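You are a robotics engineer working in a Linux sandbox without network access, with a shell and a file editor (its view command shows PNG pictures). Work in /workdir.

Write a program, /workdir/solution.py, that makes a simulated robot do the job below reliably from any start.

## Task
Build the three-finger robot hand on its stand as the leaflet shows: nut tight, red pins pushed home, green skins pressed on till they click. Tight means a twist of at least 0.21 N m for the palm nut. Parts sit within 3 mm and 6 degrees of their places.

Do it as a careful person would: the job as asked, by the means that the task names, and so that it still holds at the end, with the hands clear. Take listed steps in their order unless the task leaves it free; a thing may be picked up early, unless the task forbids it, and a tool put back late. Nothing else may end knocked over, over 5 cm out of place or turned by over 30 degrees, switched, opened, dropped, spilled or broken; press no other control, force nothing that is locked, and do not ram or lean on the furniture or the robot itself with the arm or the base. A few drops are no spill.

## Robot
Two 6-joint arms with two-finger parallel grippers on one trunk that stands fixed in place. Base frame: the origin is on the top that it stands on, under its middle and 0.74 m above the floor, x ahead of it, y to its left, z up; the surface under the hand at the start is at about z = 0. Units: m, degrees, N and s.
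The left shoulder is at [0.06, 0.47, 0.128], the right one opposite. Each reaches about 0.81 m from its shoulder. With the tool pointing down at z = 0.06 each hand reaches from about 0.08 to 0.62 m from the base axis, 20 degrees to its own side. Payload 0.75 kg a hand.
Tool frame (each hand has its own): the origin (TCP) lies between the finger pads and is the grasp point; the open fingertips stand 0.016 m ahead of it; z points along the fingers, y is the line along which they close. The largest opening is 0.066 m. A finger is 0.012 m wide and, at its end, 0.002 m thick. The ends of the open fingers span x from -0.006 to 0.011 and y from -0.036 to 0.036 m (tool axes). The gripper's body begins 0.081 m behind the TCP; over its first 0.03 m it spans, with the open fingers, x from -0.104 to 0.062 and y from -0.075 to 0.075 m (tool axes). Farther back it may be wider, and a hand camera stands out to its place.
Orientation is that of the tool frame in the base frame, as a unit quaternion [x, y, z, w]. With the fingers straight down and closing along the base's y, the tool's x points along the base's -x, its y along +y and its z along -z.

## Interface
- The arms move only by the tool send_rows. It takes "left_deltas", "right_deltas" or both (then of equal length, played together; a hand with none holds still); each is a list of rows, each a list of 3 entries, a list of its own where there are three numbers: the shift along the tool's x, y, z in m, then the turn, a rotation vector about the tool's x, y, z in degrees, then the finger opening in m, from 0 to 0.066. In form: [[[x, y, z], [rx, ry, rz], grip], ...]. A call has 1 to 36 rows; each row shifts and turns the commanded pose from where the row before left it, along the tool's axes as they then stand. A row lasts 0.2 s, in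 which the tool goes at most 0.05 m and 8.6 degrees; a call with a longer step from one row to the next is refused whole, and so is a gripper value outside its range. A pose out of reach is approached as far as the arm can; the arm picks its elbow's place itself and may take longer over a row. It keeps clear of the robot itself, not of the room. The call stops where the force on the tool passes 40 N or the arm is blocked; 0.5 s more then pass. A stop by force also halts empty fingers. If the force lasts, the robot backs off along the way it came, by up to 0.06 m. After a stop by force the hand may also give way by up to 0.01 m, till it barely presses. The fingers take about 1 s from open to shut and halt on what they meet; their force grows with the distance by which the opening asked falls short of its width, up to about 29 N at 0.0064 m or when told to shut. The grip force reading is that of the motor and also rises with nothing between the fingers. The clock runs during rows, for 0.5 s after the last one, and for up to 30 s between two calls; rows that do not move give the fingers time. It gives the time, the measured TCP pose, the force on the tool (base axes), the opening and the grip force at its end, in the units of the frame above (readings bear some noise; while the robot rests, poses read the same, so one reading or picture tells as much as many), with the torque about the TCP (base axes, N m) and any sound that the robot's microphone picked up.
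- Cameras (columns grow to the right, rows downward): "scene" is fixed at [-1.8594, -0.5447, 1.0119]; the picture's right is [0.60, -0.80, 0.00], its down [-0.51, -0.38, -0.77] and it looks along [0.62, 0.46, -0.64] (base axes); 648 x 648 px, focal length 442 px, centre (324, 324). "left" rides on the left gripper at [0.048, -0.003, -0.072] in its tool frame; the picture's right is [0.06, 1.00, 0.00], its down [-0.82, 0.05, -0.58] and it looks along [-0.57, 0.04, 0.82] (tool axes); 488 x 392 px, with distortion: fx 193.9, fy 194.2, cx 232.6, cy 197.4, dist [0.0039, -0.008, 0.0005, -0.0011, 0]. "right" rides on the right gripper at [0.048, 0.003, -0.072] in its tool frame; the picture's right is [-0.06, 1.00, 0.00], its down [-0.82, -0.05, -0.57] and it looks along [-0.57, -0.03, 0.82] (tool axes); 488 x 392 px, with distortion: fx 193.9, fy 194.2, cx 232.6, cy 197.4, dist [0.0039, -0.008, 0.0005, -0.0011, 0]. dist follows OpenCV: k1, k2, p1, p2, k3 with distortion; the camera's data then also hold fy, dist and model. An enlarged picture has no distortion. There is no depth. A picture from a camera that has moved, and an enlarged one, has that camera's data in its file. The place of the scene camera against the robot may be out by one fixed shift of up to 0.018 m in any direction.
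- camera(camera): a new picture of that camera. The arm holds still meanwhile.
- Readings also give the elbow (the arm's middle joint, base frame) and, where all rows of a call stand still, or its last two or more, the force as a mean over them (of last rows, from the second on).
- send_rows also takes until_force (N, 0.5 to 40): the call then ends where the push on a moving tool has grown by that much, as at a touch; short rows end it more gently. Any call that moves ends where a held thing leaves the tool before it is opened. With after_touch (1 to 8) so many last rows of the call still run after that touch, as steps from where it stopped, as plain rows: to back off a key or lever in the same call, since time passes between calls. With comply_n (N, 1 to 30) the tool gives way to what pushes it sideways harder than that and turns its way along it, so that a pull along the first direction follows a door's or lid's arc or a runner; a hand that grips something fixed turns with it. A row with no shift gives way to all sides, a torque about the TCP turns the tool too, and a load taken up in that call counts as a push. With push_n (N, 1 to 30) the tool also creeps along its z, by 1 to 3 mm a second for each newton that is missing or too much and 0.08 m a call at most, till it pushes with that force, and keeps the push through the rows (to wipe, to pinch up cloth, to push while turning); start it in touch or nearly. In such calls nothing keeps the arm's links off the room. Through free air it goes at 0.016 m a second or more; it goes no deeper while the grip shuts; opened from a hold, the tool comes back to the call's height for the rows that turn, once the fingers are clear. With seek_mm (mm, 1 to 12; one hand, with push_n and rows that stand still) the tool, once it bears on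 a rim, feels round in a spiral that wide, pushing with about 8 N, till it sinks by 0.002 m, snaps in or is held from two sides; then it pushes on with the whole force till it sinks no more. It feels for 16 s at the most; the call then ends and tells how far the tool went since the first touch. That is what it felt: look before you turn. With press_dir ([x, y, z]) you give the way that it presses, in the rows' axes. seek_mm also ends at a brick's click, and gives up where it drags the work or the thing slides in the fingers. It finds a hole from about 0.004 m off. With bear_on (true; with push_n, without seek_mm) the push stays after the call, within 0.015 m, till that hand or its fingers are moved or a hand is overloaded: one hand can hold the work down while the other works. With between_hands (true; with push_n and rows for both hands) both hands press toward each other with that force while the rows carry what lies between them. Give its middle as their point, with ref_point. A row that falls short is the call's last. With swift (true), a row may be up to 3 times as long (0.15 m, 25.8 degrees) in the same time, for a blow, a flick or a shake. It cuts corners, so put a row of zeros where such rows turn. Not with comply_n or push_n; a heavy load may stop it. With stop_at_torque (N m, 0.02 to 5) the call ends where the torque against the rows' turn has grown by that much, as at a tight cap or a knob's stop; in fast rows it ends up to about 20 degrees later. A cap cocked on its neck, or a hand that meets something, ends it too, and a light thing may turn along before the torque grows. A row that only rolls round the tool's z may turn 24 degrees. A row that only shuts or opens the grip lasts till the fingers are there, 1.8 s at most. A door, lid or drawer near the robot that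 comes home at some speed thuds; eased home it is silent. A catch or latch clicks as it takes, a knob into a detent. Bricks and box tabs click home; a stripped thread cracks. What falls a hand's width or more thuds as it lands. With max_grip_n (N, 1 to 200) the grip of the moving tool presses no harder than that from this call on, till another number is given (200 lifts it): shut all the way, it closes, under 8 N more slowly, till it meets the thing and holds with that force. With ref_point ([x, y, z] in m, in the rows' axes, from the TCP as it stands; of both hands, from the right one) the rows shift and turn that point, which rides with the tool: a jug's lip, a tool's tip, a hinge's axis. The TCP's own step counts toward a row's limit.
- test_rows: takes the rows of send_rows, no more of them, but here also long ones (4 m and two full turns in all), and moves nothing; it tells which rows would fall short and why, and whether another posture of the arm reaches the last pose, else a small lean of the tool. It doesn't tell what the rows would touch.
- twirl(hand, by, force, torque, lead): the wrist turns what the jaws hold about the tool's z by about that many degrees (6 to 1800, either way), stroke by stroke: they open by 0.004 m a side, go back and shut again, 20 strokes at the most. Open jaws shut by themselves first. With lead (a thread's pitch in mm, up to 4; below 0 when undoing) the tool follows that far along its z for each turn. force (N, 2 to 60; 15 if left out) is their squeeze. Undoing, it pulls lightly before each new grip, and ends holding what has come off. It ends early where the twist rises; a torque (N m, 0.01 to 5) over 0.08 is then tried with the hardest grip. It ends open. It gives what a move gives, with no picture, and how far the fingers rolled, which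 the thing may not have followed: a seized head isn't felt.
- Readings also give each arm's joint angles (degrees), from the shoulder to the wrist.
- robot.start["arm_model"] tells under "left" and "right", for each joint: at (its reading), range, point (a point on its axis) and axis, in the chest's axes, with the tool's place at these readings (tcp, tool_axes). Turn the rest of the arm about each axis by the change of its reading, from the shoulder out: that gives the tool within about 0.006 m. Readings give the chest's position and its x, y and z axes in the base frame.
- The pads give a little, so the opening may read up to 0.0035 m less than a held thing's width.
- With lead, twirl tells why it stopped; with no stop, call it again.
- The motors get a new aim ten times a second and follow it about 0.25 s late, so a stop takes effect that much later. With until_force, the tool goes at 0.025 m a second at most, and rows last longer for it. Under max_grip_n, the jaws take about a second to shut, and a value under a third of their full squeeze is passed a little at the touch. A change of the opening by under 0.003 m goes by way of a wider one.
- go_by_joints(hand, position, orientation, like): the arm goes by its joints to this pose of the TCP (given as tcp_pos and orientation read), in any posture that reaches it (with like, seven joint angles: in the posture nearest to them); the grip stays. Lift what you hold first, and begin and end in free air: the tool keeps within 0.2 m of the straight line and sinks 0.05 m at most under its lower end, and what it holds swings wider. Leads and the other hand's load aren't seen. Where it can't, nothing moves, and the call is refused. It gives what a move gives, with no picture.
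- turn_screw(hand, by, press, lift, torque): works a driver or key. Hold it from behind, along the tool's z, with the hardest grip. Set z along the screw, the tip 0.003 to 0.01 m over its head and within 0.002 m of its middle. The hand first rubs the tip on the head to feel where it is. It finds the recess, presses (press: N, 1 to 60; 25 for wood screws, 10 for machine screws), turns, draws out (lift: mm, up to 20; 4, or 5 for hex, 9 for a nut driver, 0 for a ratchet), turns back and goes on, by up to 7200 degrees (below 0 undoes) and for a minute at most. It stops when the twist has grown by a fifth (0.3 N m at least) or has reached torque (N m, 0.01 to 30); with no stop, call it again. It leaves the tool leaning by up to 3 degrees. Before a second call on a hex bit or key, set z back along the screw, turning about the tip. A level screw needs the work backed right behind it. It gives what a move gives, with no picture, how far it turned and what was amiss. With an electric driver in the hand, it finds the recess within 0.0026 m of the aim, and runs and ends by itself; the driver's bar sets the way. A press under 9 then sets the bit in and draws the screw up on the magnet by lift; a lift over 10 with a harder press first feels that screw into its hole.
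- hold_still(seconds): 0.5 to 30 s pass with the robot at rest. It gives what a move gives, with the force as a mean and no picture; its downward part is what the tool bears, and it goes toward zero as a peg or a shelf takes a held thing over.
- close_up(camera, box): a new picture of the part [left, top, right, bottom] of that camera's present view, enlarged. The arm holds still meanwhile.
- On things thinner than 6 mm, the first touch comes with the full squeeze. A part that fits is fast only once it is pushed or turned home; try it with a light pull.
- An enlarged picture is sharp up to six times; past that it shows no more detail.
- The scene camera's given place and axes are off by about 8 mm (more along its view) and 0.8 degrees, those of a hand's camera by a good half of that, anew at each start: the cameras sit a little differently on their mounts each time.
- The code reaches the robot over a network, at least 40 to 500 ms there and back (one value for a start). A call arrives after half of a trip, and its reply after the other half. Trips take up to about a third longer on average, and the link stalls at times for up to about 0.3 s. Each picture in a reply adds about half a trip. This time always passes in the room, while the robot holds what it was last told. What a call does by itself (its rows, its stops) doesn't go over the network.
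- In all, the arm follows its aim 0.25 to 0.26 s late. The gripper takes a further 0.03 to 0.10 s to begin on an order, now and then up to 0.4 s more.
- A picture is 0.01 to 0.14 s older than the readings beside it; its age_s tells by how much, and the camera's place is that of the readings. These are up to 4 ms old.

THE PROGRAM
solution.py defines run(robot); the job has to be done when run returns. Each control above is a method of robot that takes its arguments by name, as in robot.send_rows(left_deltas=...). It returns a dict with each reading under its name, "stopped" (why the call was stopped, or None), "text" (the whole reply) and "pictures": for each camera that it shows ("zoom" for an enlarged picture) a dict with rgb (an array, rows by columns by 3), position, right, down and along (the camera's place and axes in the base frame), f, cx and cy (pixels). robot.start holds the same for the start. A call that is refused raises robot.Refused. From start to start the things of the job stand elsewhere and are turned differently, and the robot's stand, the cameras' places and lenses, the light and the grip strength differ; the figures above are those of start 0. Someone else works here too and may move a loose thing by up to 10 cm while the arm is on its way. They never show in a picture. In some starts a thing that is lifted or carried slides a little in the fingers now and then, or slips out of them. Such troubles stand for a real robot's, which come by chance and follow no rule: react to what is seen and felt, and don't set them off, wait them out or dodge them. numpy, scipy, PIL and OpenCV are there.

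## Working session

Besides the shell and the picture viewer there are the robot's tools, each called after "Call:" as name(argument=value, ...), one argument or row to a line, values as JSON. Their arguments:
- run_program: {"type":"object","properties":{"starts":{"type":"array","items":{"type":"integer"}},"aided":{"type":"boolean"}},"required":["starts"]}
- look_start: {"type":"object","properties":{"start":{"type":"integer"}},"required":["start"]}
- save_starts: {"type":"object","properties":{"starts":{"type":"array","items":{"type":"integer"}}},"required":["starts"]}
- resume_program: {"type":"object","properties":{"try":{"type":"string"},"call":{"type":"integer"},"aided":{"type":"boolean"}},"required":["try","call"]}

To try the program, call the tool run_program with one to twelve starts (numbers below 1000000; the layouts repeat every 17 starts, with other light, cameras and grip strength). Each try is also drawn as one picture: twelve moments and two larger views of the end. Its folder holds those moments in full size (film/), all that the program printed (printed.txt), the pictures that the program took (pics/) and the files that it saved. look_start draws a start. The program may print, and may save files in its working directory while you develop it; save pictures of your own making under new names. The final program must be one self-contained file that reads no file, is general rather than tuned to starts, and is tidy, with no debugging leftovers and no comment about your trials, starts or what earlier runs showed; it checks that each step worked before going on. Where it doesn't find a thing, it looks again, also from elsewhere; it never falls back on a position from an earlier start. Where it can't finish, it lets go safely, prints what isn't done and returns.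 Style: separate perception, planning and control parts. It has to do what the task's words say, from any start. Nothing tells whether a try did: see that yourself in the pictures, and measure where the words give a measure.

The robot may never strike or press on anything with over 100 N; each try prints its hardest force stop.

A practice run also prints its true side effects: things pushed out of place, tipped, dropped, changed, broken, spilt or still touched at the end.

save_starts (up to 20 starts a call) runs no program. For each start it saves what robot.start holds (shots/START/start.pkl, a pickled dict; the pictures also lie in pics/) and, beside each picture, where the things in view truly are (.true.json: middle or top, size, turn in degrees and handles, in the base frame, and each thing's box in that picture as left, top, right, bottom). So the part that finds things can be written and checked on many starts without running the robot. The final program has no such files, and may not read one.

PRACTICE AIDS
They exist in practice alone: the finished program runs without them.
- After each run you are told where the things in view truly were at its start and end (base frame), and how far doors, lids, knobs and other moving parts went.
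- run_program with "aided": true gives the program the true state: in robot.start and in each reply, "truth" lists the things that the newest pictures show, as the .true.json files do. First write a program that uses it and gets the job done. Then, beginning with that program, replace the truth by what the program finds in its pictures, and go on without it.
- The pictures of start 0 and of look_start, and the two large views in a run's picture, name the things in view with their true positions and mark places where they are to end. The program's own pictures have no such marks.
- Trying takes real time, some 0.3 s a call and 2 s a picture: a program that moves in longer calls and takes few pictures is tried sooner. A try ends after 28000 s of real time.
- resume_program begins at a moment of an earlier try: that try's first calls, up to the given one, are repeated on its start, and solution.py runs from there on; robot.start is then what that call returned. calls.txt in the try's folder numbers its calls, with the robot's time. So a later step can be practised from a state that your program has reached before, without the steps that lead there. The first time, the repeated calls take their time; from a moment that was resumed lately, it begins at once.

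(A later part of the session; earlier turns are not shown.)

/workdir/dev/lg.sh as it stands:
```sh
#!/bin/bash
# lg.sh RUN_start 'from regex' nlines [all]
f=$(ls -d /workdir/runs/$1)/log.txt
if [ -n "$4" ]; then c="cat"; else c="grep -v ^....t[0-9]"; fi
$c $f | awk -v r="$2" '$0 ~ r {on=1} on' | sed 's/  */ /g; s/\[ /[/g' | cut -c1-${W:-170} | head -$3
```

View /tmp/m.png

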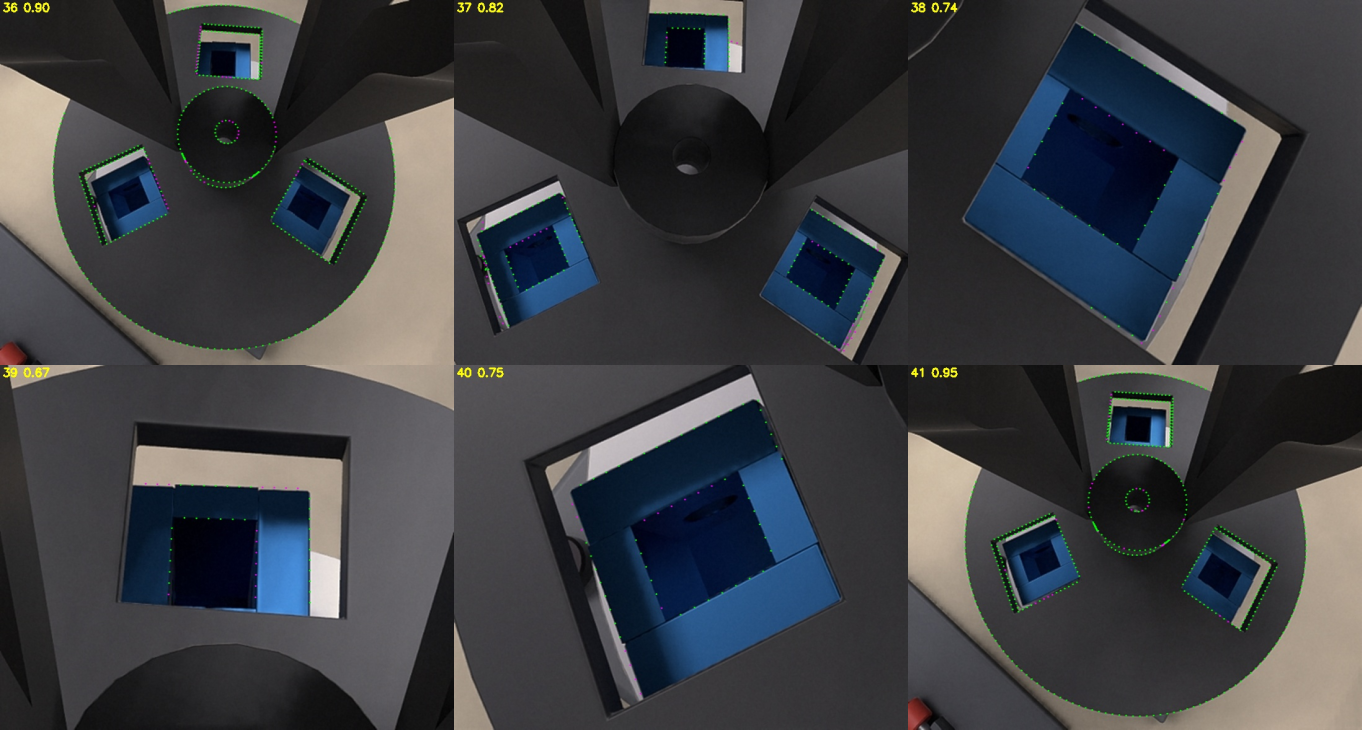

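```bash
cd /workdir && for d in runs/026_*; do echo "== ${d#*_}"; awk '/PART cover 3 loose/{on=1} /PART nut/{exit} on&&/^ENTER/{e=1} e' $d/log.txt | grep -E "^(ENTER|LOWER|PRESS|INSPECT|TROUBLE in f|    t)" | sed 's/  */ /g; s/\[ /[/g' | awk '/^ t/{sub(/.* F /,"F"); sub(/ gap.*/,""); f=f" "$0; next} {print $0, f; f=""} /INSPECT/{exit}' | cut -c1-230 | head -5; done
```

```text
== start100
ENTER gap 20.4 beside [-0.09 0.61 0. ] 
LOWER to 0 gap 0.5 beside [0.38 -0.63 -0. ]  F[1. -1.3 3.4] F[0.8 -2. 3.2] F[0.3 -1.2 5.4] F[0.2 -3. 5.6]
PRESS gap 0.1 beside [0.22 0.48 0. ] []  F[1.1 -5.7 -2.2]
TROUBLE in finish the stand had to be found anew  F[-0.3 3.6 -0.1] F[1.2 -5.1 -0.2] F[0.3 0.1 -1.3] F[0.6 1.3 -2.6] F[-0.1 -1. -1.5] F[2. -8. 3.1] F[-2. 4.5 -3.8] F[-0.3 -3.9 1.9]
INSPECT None  F[-0.8 6.2 -4.1] F[-0.3 -5.6 1.1] F[2.6 -8.3 3.3] F[-1.7 3.6 -2.3]
== start109
ENTER gap 21.9 beside [0.43 -0.09 0. ] 
LOWER to 0 gap 0.1 beside [0.57 0. 0. ]  F[1.1 -2.9 2.9] F[0.1 1. 2.6] F[1.6 -2.6 3.1] F[3.5 -10.8 2.3]
PRESS gap -0.1 beside [0.73 -0.06 0. ] []  F[1.4 -5.5 5.3]
INSPECT [-0.24 0.08 -0.57 -0.2 0.29 0.12]  F[1.5 -6.7 5.7] F[1.4 -4.6 1.2]
== start120
ENTER gap 18.5 beside [1.14 1.26 0.01] 
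LOWER to 0 gap -0.4 beside [0.22 -0.11 0. ]  F[-0.3 0.6 1.9] F[2.3 -10.6 1.6] F[-0.8 8.6 3.5]
PRESS gap -0.6 beside [0.16 -0.12 0. ] []  F[0.3 -0.6 7.2]
INSPECT [-0.07 0.22 -0.99 0.34 0.02 0.16]  F[-1.1 5. -3.4] F[1.1 -1.7 1.5] F[-1.1 1.7 -1.7]
== start121
ENTER gap 21.9 beside [-0.28 -0.19 -0. ] 
LOWER to 0 gap 0.6 beside [-0.45 -0.31 -0. ]  F[-1. 0.2 2.1] F[-0.8 -2.8 4.2] F[1.4 -3.4 6.1] F[-0.7 0.7 4.5]
PRESS gap -0.9 beside [-0.56 -0.56 -0. ] []  F[-3.9 7.5 6. ]
INSPECT [0.02 0.44 -2.14 0.69 0.53 0.18]  F[-1.7 5.7 -2.1] F[0. -2.8 0.1] F[-2.7 9.4 -4.5]
== start122
ENTER gap 22.6 beside [0.66 -0.74 0. ] 
LOWER to 0 gap 1.1 beside [0.78 -0.19 0. ]  F[0.7 -2. 3.9] F[0.3 -2.7 3.2] F[0.3 -2.4 4. ] F[-0.8 -0.2 2.4]
PRESS gap -0.1 beside [1.28 -0.18 0.01] []  F[-0.1 -4.5 12.8]
INSPECT [0.04 0.24 -1.31 -0.05 0.41 -0.07]  F[-0.8 -4.6 0.2] F[0.5 -0.2 0. ] F[0.2 1.6 -2.2]
== start123
ENTER gap 21.4 beside [1.73 0.1 0.01] 
LOWER to 0 gap 18.1 beside [0.95 -0.76 0. ]  F[0.5 -1.8 6. ]
PRESS gap -0.4 beside [-0.26 0.53 -0. ] []  F[0.5 -4.1 5.1] F[0.6 -8.5 11.7]
INSPECT [0.3 0.19 -0.86 0.62 -0.16 -0.02]  F[-1.5 9.5 -4.5] F[-0.1 -1.3 -0.5] F[2. -12.4 2.8]
== start124
ENTER gap 19.7 beside [-0.13 0.54 0. ] 
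LOWER to 0 gap 0.8 beside [-0.05 -0.42 -0. ]  F[1.2 -2.8 3.5] F[0.3 -2.4 3.8] F[-0.7 -3.1 6.3]
PRESS gap 0.4 beside [-0.05 -0.52 -0. ] []  F[1.4 -8.1 15.7]
INSPECT [-0.17 -0.44 -0.12 -0.29 0.17 -0.06]  F[0.1 -2.9 -0.6] F[0. -1.6 -1.3] F[0.8 -5. 1. ]
== start125
ENTER gap 21.5 beside [0.21 0.06 -0. ] 
LOWER to 0 gap 1.2 beside [0.36 0.49 -0. ]  F[-2.5 9.2 -1.6] F[0.3 -0.3 1.8] F[1.8 -3.2 0.4]
PRESS gap 0.1 beside [0.25 -0.11 -0. ] []  F[1.4 -6.2 6. ]
INSPECT [0.31 -0.24 0.1 0.07 0.31 -0.09]  F[1.1 -2.8 0.1] F[-1.8 1.7 -0.9] F[2.3 -6.8 1.5]
== start126
ENTER gap 18.4 beside [-0.62 0.84 0. ] 
LOWER to 0 gap -0.1 beside [-0.17 0.02 -0. ]  F[-1.5 4. 1. ] F[3.2 -6.2 3.6] F[1.5 -1.6 5.8]
PRESS gap -0.7 beside [-0.17 0.22 0. ] []  F[6.8 -15.3 4.6]
INSPECT [0.53 0.41 -0.87 0.62 -0.71 0.42]  F[4.7 -8.1 1.1] F[-0.3 2.5 -1.3]
== start127
ENTER gap 21.8 beside [1.48 -0.19 -0. ] 
LOWER to 0 gap 19.0 beside [0.78 0.07 -0. ]  F[1. 0.2 7.4]
PRESS gap 0.2 beside [-0.84 1.75 0.01] []  F[0.8 -3.8 4.2] F[-0.1 -4. 8. ]
INSPECT None  F[-1.1 4.2 -5. ] F[1.9 -5.7 0.5] F[0.2 2.7 -2.8] F[0.2 -2.2 0.6] F[-1.9 5. -3.9] F[-0.1 5. -3.2] F[1.3 -4.3 1.6]
== start128
ENTER gap 21.2 beside [0.27 0.52 -0. ] 
LOWER to 0 gap 0.6 beside [0.12 -0.01 0. ]  F[0. -2.3 2.2] F[1.7 -0.7 4.2] F[1.5 -3. 4.5] F[-3.6 13.8 -1.5]
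PRESS gap -0.4 beside [-0.16 0.32 -0. ] []  F[3.5 -14.7 2. ]
INSPECT [-0.13 0.18 -0.68 -0.03 0.02 0.18]  F[1.7 -6.6 -0.4] F[-0.1 0.2 -1. ]
== start129
ENTER gap 23.7 beside [0.89 -1.28 -0.01] 
LOWER to 0 gap 22.0 beside [1.67 -1.51 -0.01]  F[-0.7 -2.2 13.4]
PRESS gap 0.4 beside [0.23 2.07 0.01] []  F[0.9 -5. 14.6] F[1.8 -5.5 3.6] F[3. -16.6 7.6]
INSPECT [0.06 0.44 -0.04 0.1 0.21 -0.21]  F[0.2 -5.7 -0.9] F[1.1 -6.8 0. ] F[-0.5 4.4 -2.3]
```

```bash
cd /workdir && W=150 dev/lg.sh 026_start127 'v072' 34 all | sed 's/ gap 2[0-9].[0-9] *$//'
```

```text
 sight v072 x5.9 score 0.62 n 66 off [-0.18 -0.64 0. -0.56 0.07 0.27]
PLAY [-0.19 -0.27] 0.04
AIMED gap 35.7 beside [1.38 0.83 -0. ] lean 1 room 0.7 strain 0.0 stand [155.89 -12.35] 6.1 scale [0.95 0.86 0.78 0.74 0.74 0.81]
 t431 l rows 4 at [160.6 -11.77 111.79] lead [0.13 0.18 -0.26 0.07 0.26 -0.05] F [-0.8 2.2 -2.9]
 t433 l rows 4 at [160.3 -11.18 112.31] lead [0.1 0.17 -0.14 0.1 -0.08 -0.08] F [-1.5 5.1 -3.9]
 t434 l rows 4 at [160.3 -11.68 112.41] lead [0.09 0.07 0.04 0.1 -0.16 0.14] F [0. 0.8 0. ]
 t436 l rows 4 at [160.2 -11.58 112.21] lead [0.13 0.16 -0.15 -0.03 0.04 0.21] F [-0.2 0.9 -2.1]
 settled at 34.0 gap 34.6 beside [0.88 0.66 -0. ]
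 t438 l rows 5 at [161. -12.17 111.87] lead [0.27 1.36 1.04 0.19 -1.02 0.07] F [0.3 1.6 12.2]
LOWER to 21 gap 34.3 beside [1.81 0.01 -0.01]
 t439 l rows 4 at [161. -12.17 111.97] lead [0. 0.01 0.05 -0. -0.06 0. ] F [0.6 1.2 -2.9]
 t441 l rows 4 at [160.5 -11.18 111.91] lead [0.12 0.03 0.01 0.1 -0.09 -0.09] F [-1.1 4.7 -3.9]
 t442 l rows 4 at [159.62 -11.85 111.78] lead [-0.04 0.02 0.01 0.21 0.05 -0.16] F [-0.3 1.2 -1.9]
 settled at 34.0 gap 34.2 beside [0.54 -0.14 -0. ]
 t444 l rows 5 at [159.73 -11.84 109.57] lead [-0.02 1.3 0.78 0.27 -0.7 -0.3 ] F [0. -5. 12.3]
LOWER to 21 gap 32.0 beside [0.66 -0.19 -0. ]
 t446 l rows 4 at [159.92 -11.65 111.37] lead [0.03 0.02 -0.08 -0. 0.06 0.04] F [-0.7 -2.5 -0.6]
 t447 l rows 4 at [159.91 -11.96 112.7 ] lead [0.09 0.22 -0.16 0.09 -0. -0.03] F [0.1 -0.4 0. ]
 t449 l rows 4 at [159.61 -12.55 112.09] lead [0.05 0.17 -0.19 0.08 0.19 -0.07] F [-0.8 2.8 -1.9]
 settled at 34.0 gap 34.5 beside [0.66 0.17 -0. ]
 t450 l rows 5 at [159.73 -12.44 109.77] lead [0.02 1.39 0.62 0.27 -0.62 -0.17] F [0.4 -2.1 12.7]
LOWER to 21 gap 32.2 beside [0.84 0.29 -0. ]
 t452 l rows 4 at [160.32 -11.64 111.34] lead [0.05 0.22 -0.42 0.1 0.33 0.03] F [-0.4 0.2 -2.9]
MISS gap 33.7 beside [1.18 0.51 -0. ]
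 t454 l rows 4 at [160.2 -11.67 113.98] lead [0.08 0.22 -0.3 0.08 0.24 -0.2 ] F [1.1 -2.8 0.1]
 settled at 36.0 gap 36.4 beside [0.94 0.49 -0. ]
 sight v073 x1.6 score 0.89 n 556 off [-0.05 0.01 0.05 0.04 0.11 -0.02]
 sight v074 x1.9 score 0.89 n 235 off [-0.59 0.63 0.72 0.12 0.1 0.04]
 learn 27 [0.03 -0.23 0.42 1.84 1.53 -2.17 0.51 0.22 -1.63 0.03 0.11 0.14]
 sight v075 x6.0 score 0.57 n 44 off [0.98 0.02 0.01 0.1 -0.18 0.25]
 sight v076 x6.0 score 0.58 n 78 off [0.68 0.31 0. 0.53 -0.2 0.21]
 sight v077 x5.9 score 0.58 n 66 off [-0.01 0.17 0. 0.07 0.23 0.43]
PLAY [0.01 -0.06] 0.07
AIMED gap 36.2 beside [0.95 0.08 -0. ] lean 1 room 0.9 strain 0.0 stand [155.69 -12.23] 6.0 scale [0.95 0.86 0.79 0.74 0.72 0.78]
```

```bash
cd /workdir && for s in 121 122 125 109 100; do echo "== $s"; grep -E "^(PART|SPOT|HOLD|TROUBLE in (fetch|fit|put|look))|left the tool|EXTRA" runs/026_start$s/log.txt | sed 's/  */ /g; s/\[ /[/g' | awk '/left the tool|not in its place/{n=9} n>0{print; n--}' | grep -v "EXTRA.*taken" | cut -c1-150 | sed 's/lead \[.*\] F/F/'; done
```

```text
== 121
 EXTRA 286 {'stopped in row 3 (left hand)': 'the held thing left the tool; the commanded pose is now the measured one'}
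 t495 l rows 3 at [182.49 -32.77 98.1 ] F [0.3 1.3 -0.6] gap 0.0 stopped in row 3 (left hand): the held thing left the t
PART nut 4 placed t499 call 288
PART link 5 loose t530 call 299
HOLD True [3.38 -0. 49.3 -127.05 127.48 -0.16] gap 21.6 21.6 lean 0 base 137 [57.34 -2.83 123.28 0.06 58.24 59. ]
PART link 5 held t546 call 305
PART link 5 placed t585 call 332
PART link 6 loose t585 call 334
HOLD True [3.17 -0. 49.73 179.88 0.52 0.02] gap 19.7 22.4 lean 1 base 87 [52.11 -12.29 133.36 -0.49 57.86 -36.69]
 EXTRA 340 {'stopped in row 11 (right hand)': 'the held thing left the tool; the commanded pose is now the measured one'}
 t602 r rows 11 at [213.99 -273.92 107.49] F [-1.4 -2. -0.9] gap 0.0 stopped in row 11 (right hand): the held thing left
TROUBLE in fetch a move was stopped: stopped in row 11 (right hand): the held thing left the tool; the commanded pose is now the measured one
PART link 6 lost t603 call 341
SPOT v084 score 0.97 n 66 [214.62 -278.04 30.37 0.74 0.12 86.02] 6.9s
PART link 6 loose t630 call 351
HOLD True [2.75 0. 48.86 0.3 179.95 0.05] gap 19.7 22.0 lean 1 base 87 [51.91 -12.24 133.51 -0.65 57.56 -35.67]
PART link 6 held t651 call 357
PART link 6 placed t678 call 374
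PART link 7 loose t678 call 376
HOLD True [2.29 -0. 47.93 -127.41 127.12 -0.21] gap 21.6 22.2 lean 0 base 40 [40.24 -21.99 142.12 0.23 58.69 41.36]
== 122
 EXTRA 14 {'stopped in row 9 (left hand)': 'the held thing left the tool; the commanded pose is now the measured one'}
 t44 l rows 11 at [57.8 277.02 78.94] F [0.9 -0.5 0.6] gap 0.0 stopped in row 9 (left hand): the held thing left the too
TROUBLE in fetch a move was stopped: stopped in row 9 (left hand): the held thing left the tool; the commanded pose is now the measured one
PART knuckle 0 lost t46 call 15
SPOT v009 score 0.72 n 119 [55.46 280.79 3.51 0.94 0.06 87.12] 8.2s
PART knuckle 0 loose t73 call 28
HOLD True [3.88 -0. 42.47 179.93 0.2 -0.17] gap 23.6 32.9 lean 0 base 51 [90.43 -18.69 146.88 0.4 52.04 -3.12]
 EXTRA 34 {'stopped in row 8 (left hand)': 'the held thing left the tool; the commanded pose is now the measured one'}
 t98 l rows 9 at [58.59 276.14 102.51] F [1. 0. 2.6] gap 0.0 stopped in row 8 (left hand): the held thing left the tool;
TROUBLE in fetch a move was stopped: stopped in row 8 (left hand): the held thing left the tool; the commanded pose is now the measured one
PART knuckle 0 lost t100 call 35
SPOT v015 score 0.49 n 140 [86.11 253. 17.24 -75.97 75.37 64.43] 9.3s
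SPOT v017 score 0.48 n 110 [26. 334.97 22.56 78.41 73.72 -67.38] 8.0s
SPOT v019 score 0.73 n 167 [72.19 279.43 20.34 67.84 71.88 66.47] 9.5s
PART knuckle 0 loose t161 call 60
HOLD False gap 32.7 0.0 lean 40 base 44 [45.19 -2.89 136.79 29.71 77. 28.48]
TROUBLE in fetch it is not in its place
PART knuckle 0 lost t180 call 62
SPOT v025 score 0.48 n 135 [86.4 278.35 8.19 -3.85 -1.88 90.31] 9.1s
SPOT v027 score 0.68 n 137 [71.93 281.09 17.81 67.24 68.47 70.83] 9.6s
PART knuckle 0 loose t224 call 81
HOLD False gap 32.7 0.0 lean 40 base 47 [46.12 -2.47 135.63 28.48 77.97 32.14]
TROUBLE in fetch it is not in its place
PART knuckle 0 lost t241 call 83
SPOT v033 score 0.70 n 164 [72.17 278.98 19.94 66.86 69.36 68.81] 9.1s
PART knuckle 0 loose t269 call 96
HOLD True [23.99 -0. 34.62 -101.74 -101.65 40.87] gap 21.5 32.9 lean 43 base 49 [44.56 6.94 137.23 31.74 71.66 23.22]
PART knuckle 0 ill held t296 call 102
PART knuckle 0 loose t324 call 115
HOLD True [3.41 -0. 43.78 -127.3 127.23 -0.01] gap 21.5 32.5 lean 0 base 35 [89.24 -18.97 146.54 -0.14 53.47 85.71]
PART knuckle 0 held t341 call 121
 EXTRA 410 {'stopped in row 9 (right hand)': 'the held thing left the tool; the commanded pose is now the measured one'}
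 t933 r rows 11 at [208.12 -260.67 105.11] F [1. 2. 2.3] gap 0.0 stopped in row 9 (right hand): the held thing left the 
TROUBLE in fetch a move was stopped: stopped in row 9 (right hand): the held thing left the tool; the commanded pose is now the measured one
PART link 6 lost t934 call 411
SPOT v108 score 0.45 n 116 [208.48 -280.5 25.37 0.47 -0.36 94.64] 8.8s
SPOT v110 score 1.00 n 66 [207.14 -266.22 28.63 -0.21 0.81 90.4 ] 6.5s
PART link 6 loose t978 call 428
HOLD True [-3.32 0. 47.93 -0.16 169.95 -0.07] gap 19.6 33.6 lean 10 base 102 [58.75 -5.51 127.31 -6.14 67.49 -26.42]
PART link 6 held t1006 call 435
PART link 6 placed t1045 call 455
PART link 7 loose t1045 call 457
== 125
 EXTRA 316 {'stopped in row 11 (right hand)': 'the held thing left the tool; the commanded pose is now the measured one'}
 t595 r rows 11 at [227.51 -271.03 108.68] F [0.5 2.6 1.7] gap 0.0 stopped in row 11 (right hand): the held thing left t
TROUBLE in fetch a move was stopped: stopped in row 11 (right hand): the held thing left the tool; the commanded pose is now the measured one
PART link 6 lost t596 call 317
SPOT v087 score 0.87 n 118 [227.25 -270.78 28.58 0.35 -0.47 90.41] 7.4s
PART link 6 loose t622 call 327
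HOLD True [9.5 -0. 49. -121.92 -121.95 10.61] gap 21.4 33.1 lean 10 base 88 [56.23 -13.99 135.97 -14.49 53.74 61.81]
PART link 6 held t646 call 334
PART link 6 placed t674 call 350
PART link 7 loose t674 call 352
HOLD True [2.57 -0. 48.41 -127.1 127.32 -0.44] gap 21.4 32.8 lean 0 base 55 [38.57 -18.19 139.26 -3.73 60.21 37.78]
== 109
== 100
```

```bash
cd /workdir && wc -l src/*.py dev/*.py && cat dev/build.sh
```

```text
   244 src/a_geometry.py
   198 src/b_parts.py
   200 src/c_vision.py
   137 src/d_eye.py
   196 src/d_plan.py
   303 src/e_control.py
   482 src/f_job.py
    61 dev/ba.py
    62 dev/base.py
   172 dev/devtools.py
    57 dev/exp.py
    31 dev/exp2.py
    10 dev/exp_palm.py
    35 dev/exp_plant.py
    57 dev/exp_put.py
    26 dev/kin.py
    47 dev/lib.py
    15 dev/mont.py
    33 dev/plantest.py
    23 dev/probe.py
     4 dev/sub.py
    26 dev/tune.py
    13 dev/v.py
  2432 total
#!/bin/bash
# build.sh [files...] [runs/X/ck_name_N.bin]
cd /workdir; cat src/*.py > solution.py
for f in "$@"; do
  case $f in
    *.bin) n=${f##*_}; echo "RESUME = (${n%.bin}, '$(base64 -w0 $f)')" >> solution.py;;
    *) cat $f >> solution.py;;
  esac
done
python3 -m py_compile solution.py && echo built
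```

```bash
cd /workdir && cat src/a_geometry.py src/b_parts.py
```

```text
"""Builds the three-finger robot hand on its stand, in the order of the leaflet.

Lengths are in millimetres and angles in degrees, except where the robot is spoken to.
"""
from dataclasses import dataclass
from functools import cache, partial

import cv2
import numpy as np
from scipy.spatial import ConvexHull
from scipy.spatial.transform import Rotation


# ======================================================================================
# Geometry
# ======================================================================================

def frame(position=(0, 0, 0), turn=(0, 0, 0)):
    """A pose from a position and a rotation vector in degrees."""
    pose = np.eye(4)
    pose[:3, :3] = cv2.Rodrigues(np.radians(np.asarray(turn, float)))[0]
    pose[:3, 3] = position
    return pose


def shift(x=0.0, y=0.0, z=0.0):
    return frame((x, y, z))


def spin(x=0.0, y=0.0, z=0.0):
    return frame(turn=(x, y, z))


def inverse(pose):
    back = np.eye(4)
    back[:3, :3] = pose[:3, :3].T
    back[:3, 3] = -pose[:3, :3].T @ pose[:3, 3]
    return back


def carry(pose, points):
    return np.asarray(points, float) @ pose[:3, :3].T + pose[:3, 3]


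def turn_of(pose):
    return Rotation.from_matrix(pose[:3, :3]).as_rotvec(degrees=True)


def offset_of(pose):
    """Shift and rotation vector of a pose, as six numbers."""
    return np.r_[pose[:3, 3], turn_of(pose)]


def heading(pose):
    return np.degrees(np.arctan2(pose[1, 0], pose[0, 0]))


def lean(pose):
    return np.degrees(np.arccos(np.clip(pose[2, 2], -1, 1)))


def wrap(angle, period=360.0):
    return (angle + period / 2) % period - period / 2


def unit(vectors):
    vectors = np.asarray(vectors, float)
    return vectors / np.maximum(np.linalg.norm(vectors, axis=-1, keepdims=True), 1e-12)


def level_match(here, there):
    """The level shift and turn that bring these points nearest to those."""
    one, other = (points[:, 0] + 1j * points[:, 1] for points in (here, there))
    turn = np.angle(np.vdot(one - one.mean(), other - other.mean()), deg=True)
    return shift(*there[:, :2].mean(0)) @ spin(z=turn) @ shift(*-here[:, :2].mean(0))


class Shape:
    """A rigid thing as the edges that it shows and the convex solids with which it hides others."""

    SPACING = 1.5

    def __init__(self, detail=12.0):
        self.detail = detail                    # the most pixels to a millimetre at which its edges look smooth
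        self.creases = np.zeros((0, 4, 3))      # point, tangent and the normals of both faces
        self.fillets = np.zeros(0)              # the radius with which each crease is rounded
        self.rounds = np.zeros((0, 3, 3))       # point on the axis, axis, (radius, normal's radial and axial part)
        self.solids = []                        # (plane normals, plane offsets, centre, radius, windows)

    def add(self, other, pose=np.eye(4)):
        turn = pose[:3, :3]
        creases = other.creases @ turn.T
        creases[:, 0] += pose[:3, 3]
        rounds = other.rounds.copy()
        rounds[:, 0], rounds[:, 1] = carry(pose, rounds[:, 0]), rounds[:, 1] @ turn.T
        self.creases = np.concatenate([self.creases, creases])
        self.fillets = np.concatenate([self.fillets, other.fillets])
        self.rounds = np.concatenate([self.rounds, rounds])
        for normals, offsets, centre, radius, windows in other.solids:
            normals, windows = normals @ turn.T, [(back @ inverse(pose), half) for back, half in windows]
            self.solids.append((normals, offsets + normals @ pose[:3, 3], carry(pose, centre), radius, windows))
        return self

    def corners(self):
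        return np.concatenate([self.creases[:, 0], self.rounds[:, 0]])

    def middle(self, pose):
        """A level frame in the middle of the shape when it has this pose."""
        corners = self.corners()
        return shift(*carry(pose, (corners.min(0) + corners.max(0)) / 2))

    def _crease(self, points, tangents, one, other, fillet):
        rows = np.stack(np.broadcast_arrays(points, tangents, one, other), axis=1)
        self.creases = np.concatenate([self.creases, rows])
        self.fillets = np.concatenate([self.fillets, np.full(len(rows), float(fillet))])

    def line(self, start, end, one, other, spacing=SPACING, fillet=0.0):
        start, end = np.asarray(start, float), np.asarray(end, float)
        length = np.linalg.norm(end - start)
        count = max(1, int(round((length - 1.5) / spacing)))
        margin = min(0.75 / length, 0.4)
        along = margin + (1 - 2 * margin) * (np.arange(count) + 0.5) / count
        self._crease(start + along[:, None] * (end - start), unit(end - start), unit(one), unit(other), fillet)
        return self

    def rim(self, length, width, z, spacing=SPACING):
        """A rectangular outline on a face that looks up."""
        corners = [(sx * length / 2, sy * width / 2, z) for sx, sy in ((1, 1), (-1, 1), (-1, -1), (1, -1))]
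        for i in range(4):
            self.line(corners[i - 1], corners[i], (0, 0, 1), (0, 0, 1), spacing)
        return self

    def ring(self, radius, z, one=(0, 1), other=(0, 1), spacing=SPACING, fillet=0.0):
        """A circle about z; the faces' normals are given by their radial and axial part."""
        count = max(20, int(2 * np.pi * radius / spacing))
        angle = (np.arange(count) + 0.5) * 2 * np.pi / count
        out = np.stack([np.cos(angle), np.sin(angle), 0 * angle], axis=1)
        up = np.array([0.0, 0.0, 1.0])
        faces = [out * face[0] + up * face[1] for face in (one, other)]
        self._crease(out * radius + up * z, np.cross(up, out), *faces, fillet)
        return self

    def box(self, length, width, bottom, top, spacing=SPACING, fillet=0.0):
        """A block whose upright edges may be rounded."""
        half = np.array([length, width, top - bottom]) / 2
        centre = np.array([0, 0, (bottom + top) / 2])
        axes = np.eye(3)
        for i in range(3):
            j, k = (i + 1) % 3, (i + 2) % 3
            for one in (axes[j], -axes[j]):
                for other in (axes[k], -axes[k]):
                    middle, reach = centre + (one + other) * half, axes[i] * (half - fillet * (i < 2))
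                    self.line(middle - reach, middle + reach, one, other, spacing, fillet * (i == 2))
        normals = np.vstack([axes, -axes])
        self.solids.append((normals, normals @ centre + np.tile(half, 2), centre, np.linalg.norm(half), []))
        return self

    def hull(self, corners):
        """A solid round these corners that shows no edges of its own."""
        corners = np.asarray(corners, float)
        planes = np.unique(ConvexHull(corners).equations.round(6), axis=0)
        centre = corners.mean(0)
        self.solids.append((planes[:, :3], -planes[:, 3], centre, np.linalg.norm(corners - centre, axis=1).max(), []))
        return self

    def turned(self, profile, spacing=SPACING, fillet=0.0):
        """A convex body about z, from its (radius, z) corners, bottom to top."""
        profile = np.array([(0, profile[0][1])] + list(profile) + [(0, profile[-1][1])], float)
        steps = np.diff(profile, axis=0)
        lengths = np.linalg.norm(steps, axis=1)
        faces = unit(np.stack([steps[:, 1], -steps[:, 0]], axis=1))
        angle = np.arange(16) * np.pi / 8
        normals, offsets = [(0, 0, -1), (0, 0, 1)], [-profile[0, 1], profile[-1, 1]]
        for i in range(1, len(steps)):
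            if lengths[i] > 0 and lengths[i - 1] > 0 and faces[i] @ faces[i - 1] < 0.8:
                self.ring(*profile[i], faces[i - 1], faces[i], spacing, fillet)
            if i == len(steps) - 1:
                break
            count = max(1, int(round(lengths[i] / spacing)))
            for radius, z in profile[i] + steps[i] * ((np.arange(count) + 0.5) / count)[:, None]:
                row = [[(0, 0, z), (0, 0, 1), (radius, *faces[i])]]
                self.rounds = np.concatenate([self.rounds, row])
            normals += [(faces[i][0] * np.cos(a), faces[i][0] * np.sin(a), faces[i][1]) for a in angle]
            offsets += [faces[i] @ (profile[i] * (0.98, 1))] * len(angle)
        centre = np.array([0, 0, (profile[0, 1] + profile[-1, 1]) / 2])
        radius = np.linalg.norm(profile - (0, centre[2]), axis=1).max()
        self.solids.append((np.array(normals, float), np.array(offsets), centre, radius, []))
        return self

    def window(self, pose, length, width, bottom, top):
        """A rectangular opening right through the solid that was added last."""
        self.solids[-1][4].append((inverse(pose), np.array([length, width]) / 2))
        return self.add(Shape().rim(length, width, bottom).rim(length, width, top), pose)

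    def edges(self, eye):
        """Points and tangents of the creases and outlines that the eye sees."""
        corner, tangent, one, other = self.creases.transpose(1, 0, 2)
        sight = unit(eye - corner)
        faces = np.stack([(sight * one).sum(1), (sight * other).sum(1)])
        facing = faces.max(0) > 0.03
        grazing = unit(np.cross(tangent, sight))
        grazing *= np.sign((grazing * (one + other)).sum(1, keepdims=True))
        bulge = np.where(faces.min(0)[:, None] > 0.03, unit(one + other), grazing)
        rounded = corner + (bulge - one - other) * self.fillets[:, None]
        points, tangents = [rounded[facing]], [tangent[facing]]
        corners = [corner[facing]]
        base, axis, (radius, radial, axial) = self.rounds[:, 0], self.rounds[:, 1], self.rounds[:, 2].T
        height = ((eye - base) * axis).sum(1)
        aside = eye - base - axis * height[:, None]
        cosine = (radius - axial * height / np.maximum(radial, 1e-6)) / np.maximum(np.linalg.norm(aside, axis=1), 1e-6)
        real = np.abs(cosine) < 1
        sine = np.sqrt(np.maximum(1 - cosine ** 2, 0))
        for side in (1, -1):
            out = unit(aside) * cosine[:, None] + np.cross(axis, unit(aside)) * (side * sine)[:, None]
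            point = base + out * radius[:, None]
            points.append(point[real])
            corners.append(point[real])
            tangents.append(unit(np.cross(out * radial[:, None] + axis * axial[:, None], eye - point))[real])
        shown = ~self.hides(np.concatenate(corners), eye)
        return np.concatenate(points)[shown], np.concatenate(tangents)[shown]

    def clearance(self, points):
        """How far the nearest of the points stays from the solids, roughly."""
        return min((points @ normals.T - offsets).max(1).min() for normals, offsets, *_ in self.solids)

    def hides(self, points, eye, grown=-0.12):
        """Which of the points the solids hide from the eye."""
        hidden = np.zeros(len(points), bool)
        rays = eye - points
        span = np.maximum((rays ** 2).sum(1), 1e-9)
        for normals, offsets, centre, radius, windows in self.solids:
            nearest = np.clip(((centre - points) * rays).sum(1) / span, 0, 1)
            miss = np.linalg.norm(points + rays * nearest[:, None] - centre, axis=1)
            near = np.flatnonzero((miss < radius + max(grown, 0)) & ~hidden)
            if len(near):
                room, rate = offsets + grown - points[near] @ normals.T, rays[near] @ normals.T
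                reach = room / np.where(np.abs(rate) < 1e-9, 1e-9, rate)
                enter = np.where(rate <= -1e-9, reach, 0).max(1)
                leave = np.where(rate > -1e-9, reach, 1).min(1)
                hidden[near] = enter < leave
                for back, half in windows:
                    ends = carry(back, points[near] + rays[near] * np.clip([enter, leave], 0, 1)[..., None])
                    hidden[near] &= (np.abs(ends[..., :2]) > half - grown).any(axis=(0, 2))
        return hidden


# ======================================================================================
# The parts, as measured. Each has its origin in the middle of the face that it comes to rest on.
# ======================================================================================

def dome(radius, z):
    return [(radius * np.cos(a), z + radius * np.sin(a)) for a in np.radians([0, 6, 12, 18, 26, 35, 45, 60, 75, 85])]


def make_stand():
    shape = Shape().turned([(60, 36.1), (60, 50)], spacing=2).turned([(2.85, 50), (2.85, 82.1), (2, 83.2)])
    for k in range(3):
        shape.add(Shape().rim(31.1, 25.1, 50), spin(z=120 * k) @ shift(38))
    for k in range(4):
        shape.add(Shape().turned([(4.4, 14), (4.4, 18.8)]), spin(z=90 * k) @ shift(54.1, 54.1))
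    return shape


def make_knuckle():
    shape = Shape().box(30, 23.8, 1, 9.9).box(21.9, 23.8, 9.9, 41).rim(12.3, 10.6, 41)
    for side in (90, -90):
        shape.add(Shape().ring(3.1, 11.9), shift(z=30.1) @ spin(x=side))
    return shape


def make_cover():
    shape = Shape().turned([(59.85, 0), (59.85, 5)], spacing=2)
    for k in range(3):
        shape.window(spin(z=120 * k) @ shift(38), 23.3, 25.35, 0, 5)
    return shape.turned([(14.8, 5), (14.8, 23)]).ring(3.55, 23)


def make_nut():
    return Shape(detail=3.5).turned([(14.8, 1.8), (14.8, 13.9)]).ring(3.25, 13.9)


def make_link():
    shape = Shape().box(21.95, 19.95, 0, 45.7, fillet=1.05).ring(4.42, 45.7).box(11.5, 9.8, -21, 0)
    for side in (90, -90):
        for z in (8.25, 28.3):
            shape.add(Shape().ring(2.75, 10.25), shift(z=z) @ spin(x=side))
    return shape


def make_pin():
    head = Shape().turned([(5.65, 0), (6.52, 0.87), (6.52, 11.25), (5.72, 12.05)])
    return head.turned([(2, -24.8), (2.63, -23.8), (2.63, 0)])


def make_core():
    shape = Shape().turned([(3, -9), (4, -8), (4, 0)]).turned([(9.42, 0), (9.42, 8.8), (8.9, 9.6)])
    return shape.turned([(5.97, 9.6)] + dome(5.97, 21.3))


def make_skin():
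    return Shape().turned([(9.4, 0)] + dome(9.4, 17.6))


def make_knuckle_kit():
    return Shape().box(220, 220, 0, 7, spacing=4)


def make_finger_kit():
    shape = Shape().box(200, 220, 0, 7, spacing=4)
    for x in (-62, 0, 62):
        shape.add(Shape().box(20.3, 18.4, 7, 29.6), shift(x, 80)).add(Shape().box(16.3, 16.3, 7, 17.6), shift(x, -32))
    return shape


def make_finger_outlines(gap):
    """The outlines of both fingertips as their camera sees them, in the tool's frame."""
    shape, facing = Shape(), (0.5, 0, -1)
    for side in (1, -1):
        y = gap / 2
        shape.line((-2.35, side * (y + 0.1), 15), (-16, side * (y + 4), -24), facing, facing, 1.0)
        shape.line((-2, side * y, 16), (8, side * y, 16), facing, facing, 0.6)
        shape.line((7.8, side * (y + 2.4), 15), (13.1, side * (y + 13), -9), facing, facing, 1.0)
    return shape


def slab(xs, ys, zs):
    return [(x, y, z) for x in xs for y in ys for z in zs]


TIPS = 16.0     # from the tool's origin to the fingertips
PAD = 3.0       # the middle of a fingertip, along the tool's x
WEDGE = slab((-2, 8), (0, 2), [16]) + slab((-19.5, 22.5), (4.5, 26), [-38]) + slab((-27, 26), (6.5, 28), [-63])
LOBE = slab((20, 30), (5, 27), [-44]) + slab((20, 33), (6, 28), [-54]) + slab((20, 29), (6.5, 28), [-66])
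BLOCKS = (slab((-17, 23), (-75, -40, 0, 40, 75), (-81, -105)), slab((45, 62), (-9, 9), (-70, -90)),
          slab((-60, -82, -104), (-32, 0, 32), (-100, -140)))
BODY = np.concatenate(BLOCKS).astype(float)


def make_fingers(gap):
    """Both fingers as solids."""
    shape = Shape()
    for side in (1, -1):
        for corners in (WEDGE, LOBE):
            shape.hull((np.array(corners) + (0, gap / 2, 0)) * (1, side, 1))
    return shape


@cache
def make_hand(gap):
    """The fingers with the gripper's body and the wrist."""
    shape = make_fingers(gap).hull(slab((-35, 35), (-35, 35), (-105, -230)))
    for corners in BLOCKS:
        shape.hull(corners)
    return shape


@cache
def finger_points(gap, upto=TIPS):
    """Points all through both fingers, up to this far along the tool."""
    corners = np.array(WEDGE) + (0, gap / 2, 0)
    one, other = np.triu_indices(len(corners), 1)
    points = np.concatenate([corners[one] + share * (corners[other] - corners[one]) for share in np.linspace(0, 1, 13)])
    points = np.concatenate([points[points[:, 2] <= upto], np.array(LOBE) + (0, gap / 2, 0)])
    return np.concatenate([points, points * (1, -1, 1)])


def make_mast():
    """The robot's own mast, which leans back from its foot."""
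    shape = Shape().turned([(60, 0), (60, 30), (48, 70), (36, 115)])
    return shape.add(Shape().turned([(22, 0), (22, 600)]), shift(-18, 0, 100) @ spin(y=-16.7))


@dataclass(eq=False)
class Kind:
    """What is known of one sort of part, in its own frame."""
    name: str
    shape: Shape
    turns: tuple        # the turns about z that leave it alike; none for a round part
    width: float        # between the fingers
    tips: float         # where the fingertips grip it
    foot: float         # its lowest point
    top: float
    plunge: float       # the way from the first touch to its seat
    tilts: tuple        # the turns about x and y with which it can rest on a level face
    release: float = 9.0    # how far the fingers open to let go of it
    standoff: float = 9.0   # how far before the first touch the camera takes aim


KNUCKLE = Kind("knuckle", make_knuckle(), (0, 180), 23.8, 27, 0, 41, 10, ((0, 0), (90, 0), (0, 97)))
COVER = Kind("cover", make_cover(), (0, 120, 240), 29.6, 14.5, 0, 23, 31, ((0, 0),), release=5, standoff=5)
NUT = Kind("nut", make_nut(), (), 29.7, 5, 0, 14, 10, ((0, 0), (0, 90)))
LINK = Kind("link", make_link(), (0, 180), 19.8, 33, -21, 45.7, 21, ((0, 0), (90, 0), (0, 90)))
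PIN = Kind("pin", make_pin(), (), 13.0, 0, -24.8, 12, 25, ((0, 90), (0, 81)))
CORE = Kind("core", make_core(), (), 18.8, 3.5, -9, 27.3, 9, ((0, 0), (0, 90), (0, 106)))
SKIN = Kind("skin", make_skin(), (), 18.8, 7, 0, 27, 17, ((0, 0), (0, 90)))


@dataclass(eq=False)
class Part:
    """One part with its place in the kit and its seat on the stand."""
    kind: Kind
    slot: np.ndarray
    seat: np.ndarray
    onto: list              # the parts that it goes into or onto

    def __post_init__(self):
        self.state = "loose"    # then "held", "placed" and "built"; "lost" while it has to be searched for
        self.rest = self.slot   # where it was last known to be, in the kit's frame
        self.tool = None        # where the hand let go of it, in the stand's frame
        self.fast = False       # whether it was felt or heard to go home
        self.tried = []         # the grasps with which it has been taken


def leaflet():
    """The parts in the order of their assembly, for the knuckle kit and for the finger kit."""
    fingers = [(k - 1, spin(z=120 * k) @ shift(38)) for k in range(3)]
    knuckles = [Part(KNUCKLE, shift(66 * x, -62, 7), at @ shift(z=40), []) for x, at in fingers]
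    cover = Part(COVER, shift(-38, 38.2, 7) @ spin(z=90), shift(z=50), knuckles)
    nut = Part(NUT, shift(68, 55, 7), shift(z=73), [])

    def three(kind, slot, seat, below):
        return [Part(kind, shift(62 * x) @ slot, at @ seat, [other]) for (x, at), other in zip(fingers, below)]

    links = three(LINK, shift(0, 80, 29.7), shift(z=81), knuckles)
    pins = three(PIN, shift(0, 16, 13.75) @ spin(x=90), shift(0, 12.4, 69.9) @ spin(x=-90), knuckles)
    cores = three(CORE, shift(0, -32, 17.7), shift(z=127.2), links)
    skins = three(SKIN, shift(0, -76.1, 7.45), shift(z=137.2), cores)
    return knuckles + [cover, nut], links + pins + cores + skins


def restings(kind):
    """The poses in which a loose part can rest on a level face, with its middle over the origin."""
    poses = []
    for tilt in kind.tilts:
        pose = inverse(kind.shape.middle(spin(*tilt))) @ spin(*tilt)
        pose = shift(z=-carry(pose, kind.shape.corners())[:, 2].min()) @ pose
        period = 360 if any(tilt) else 360 // len(kind.turns) if kind.turns else 1
        poses += [spin(z=yaw) @ pose for yaw in range(0, period, 12)]
    return poses


STAND, MAST = make_stand(), make_mast()
```

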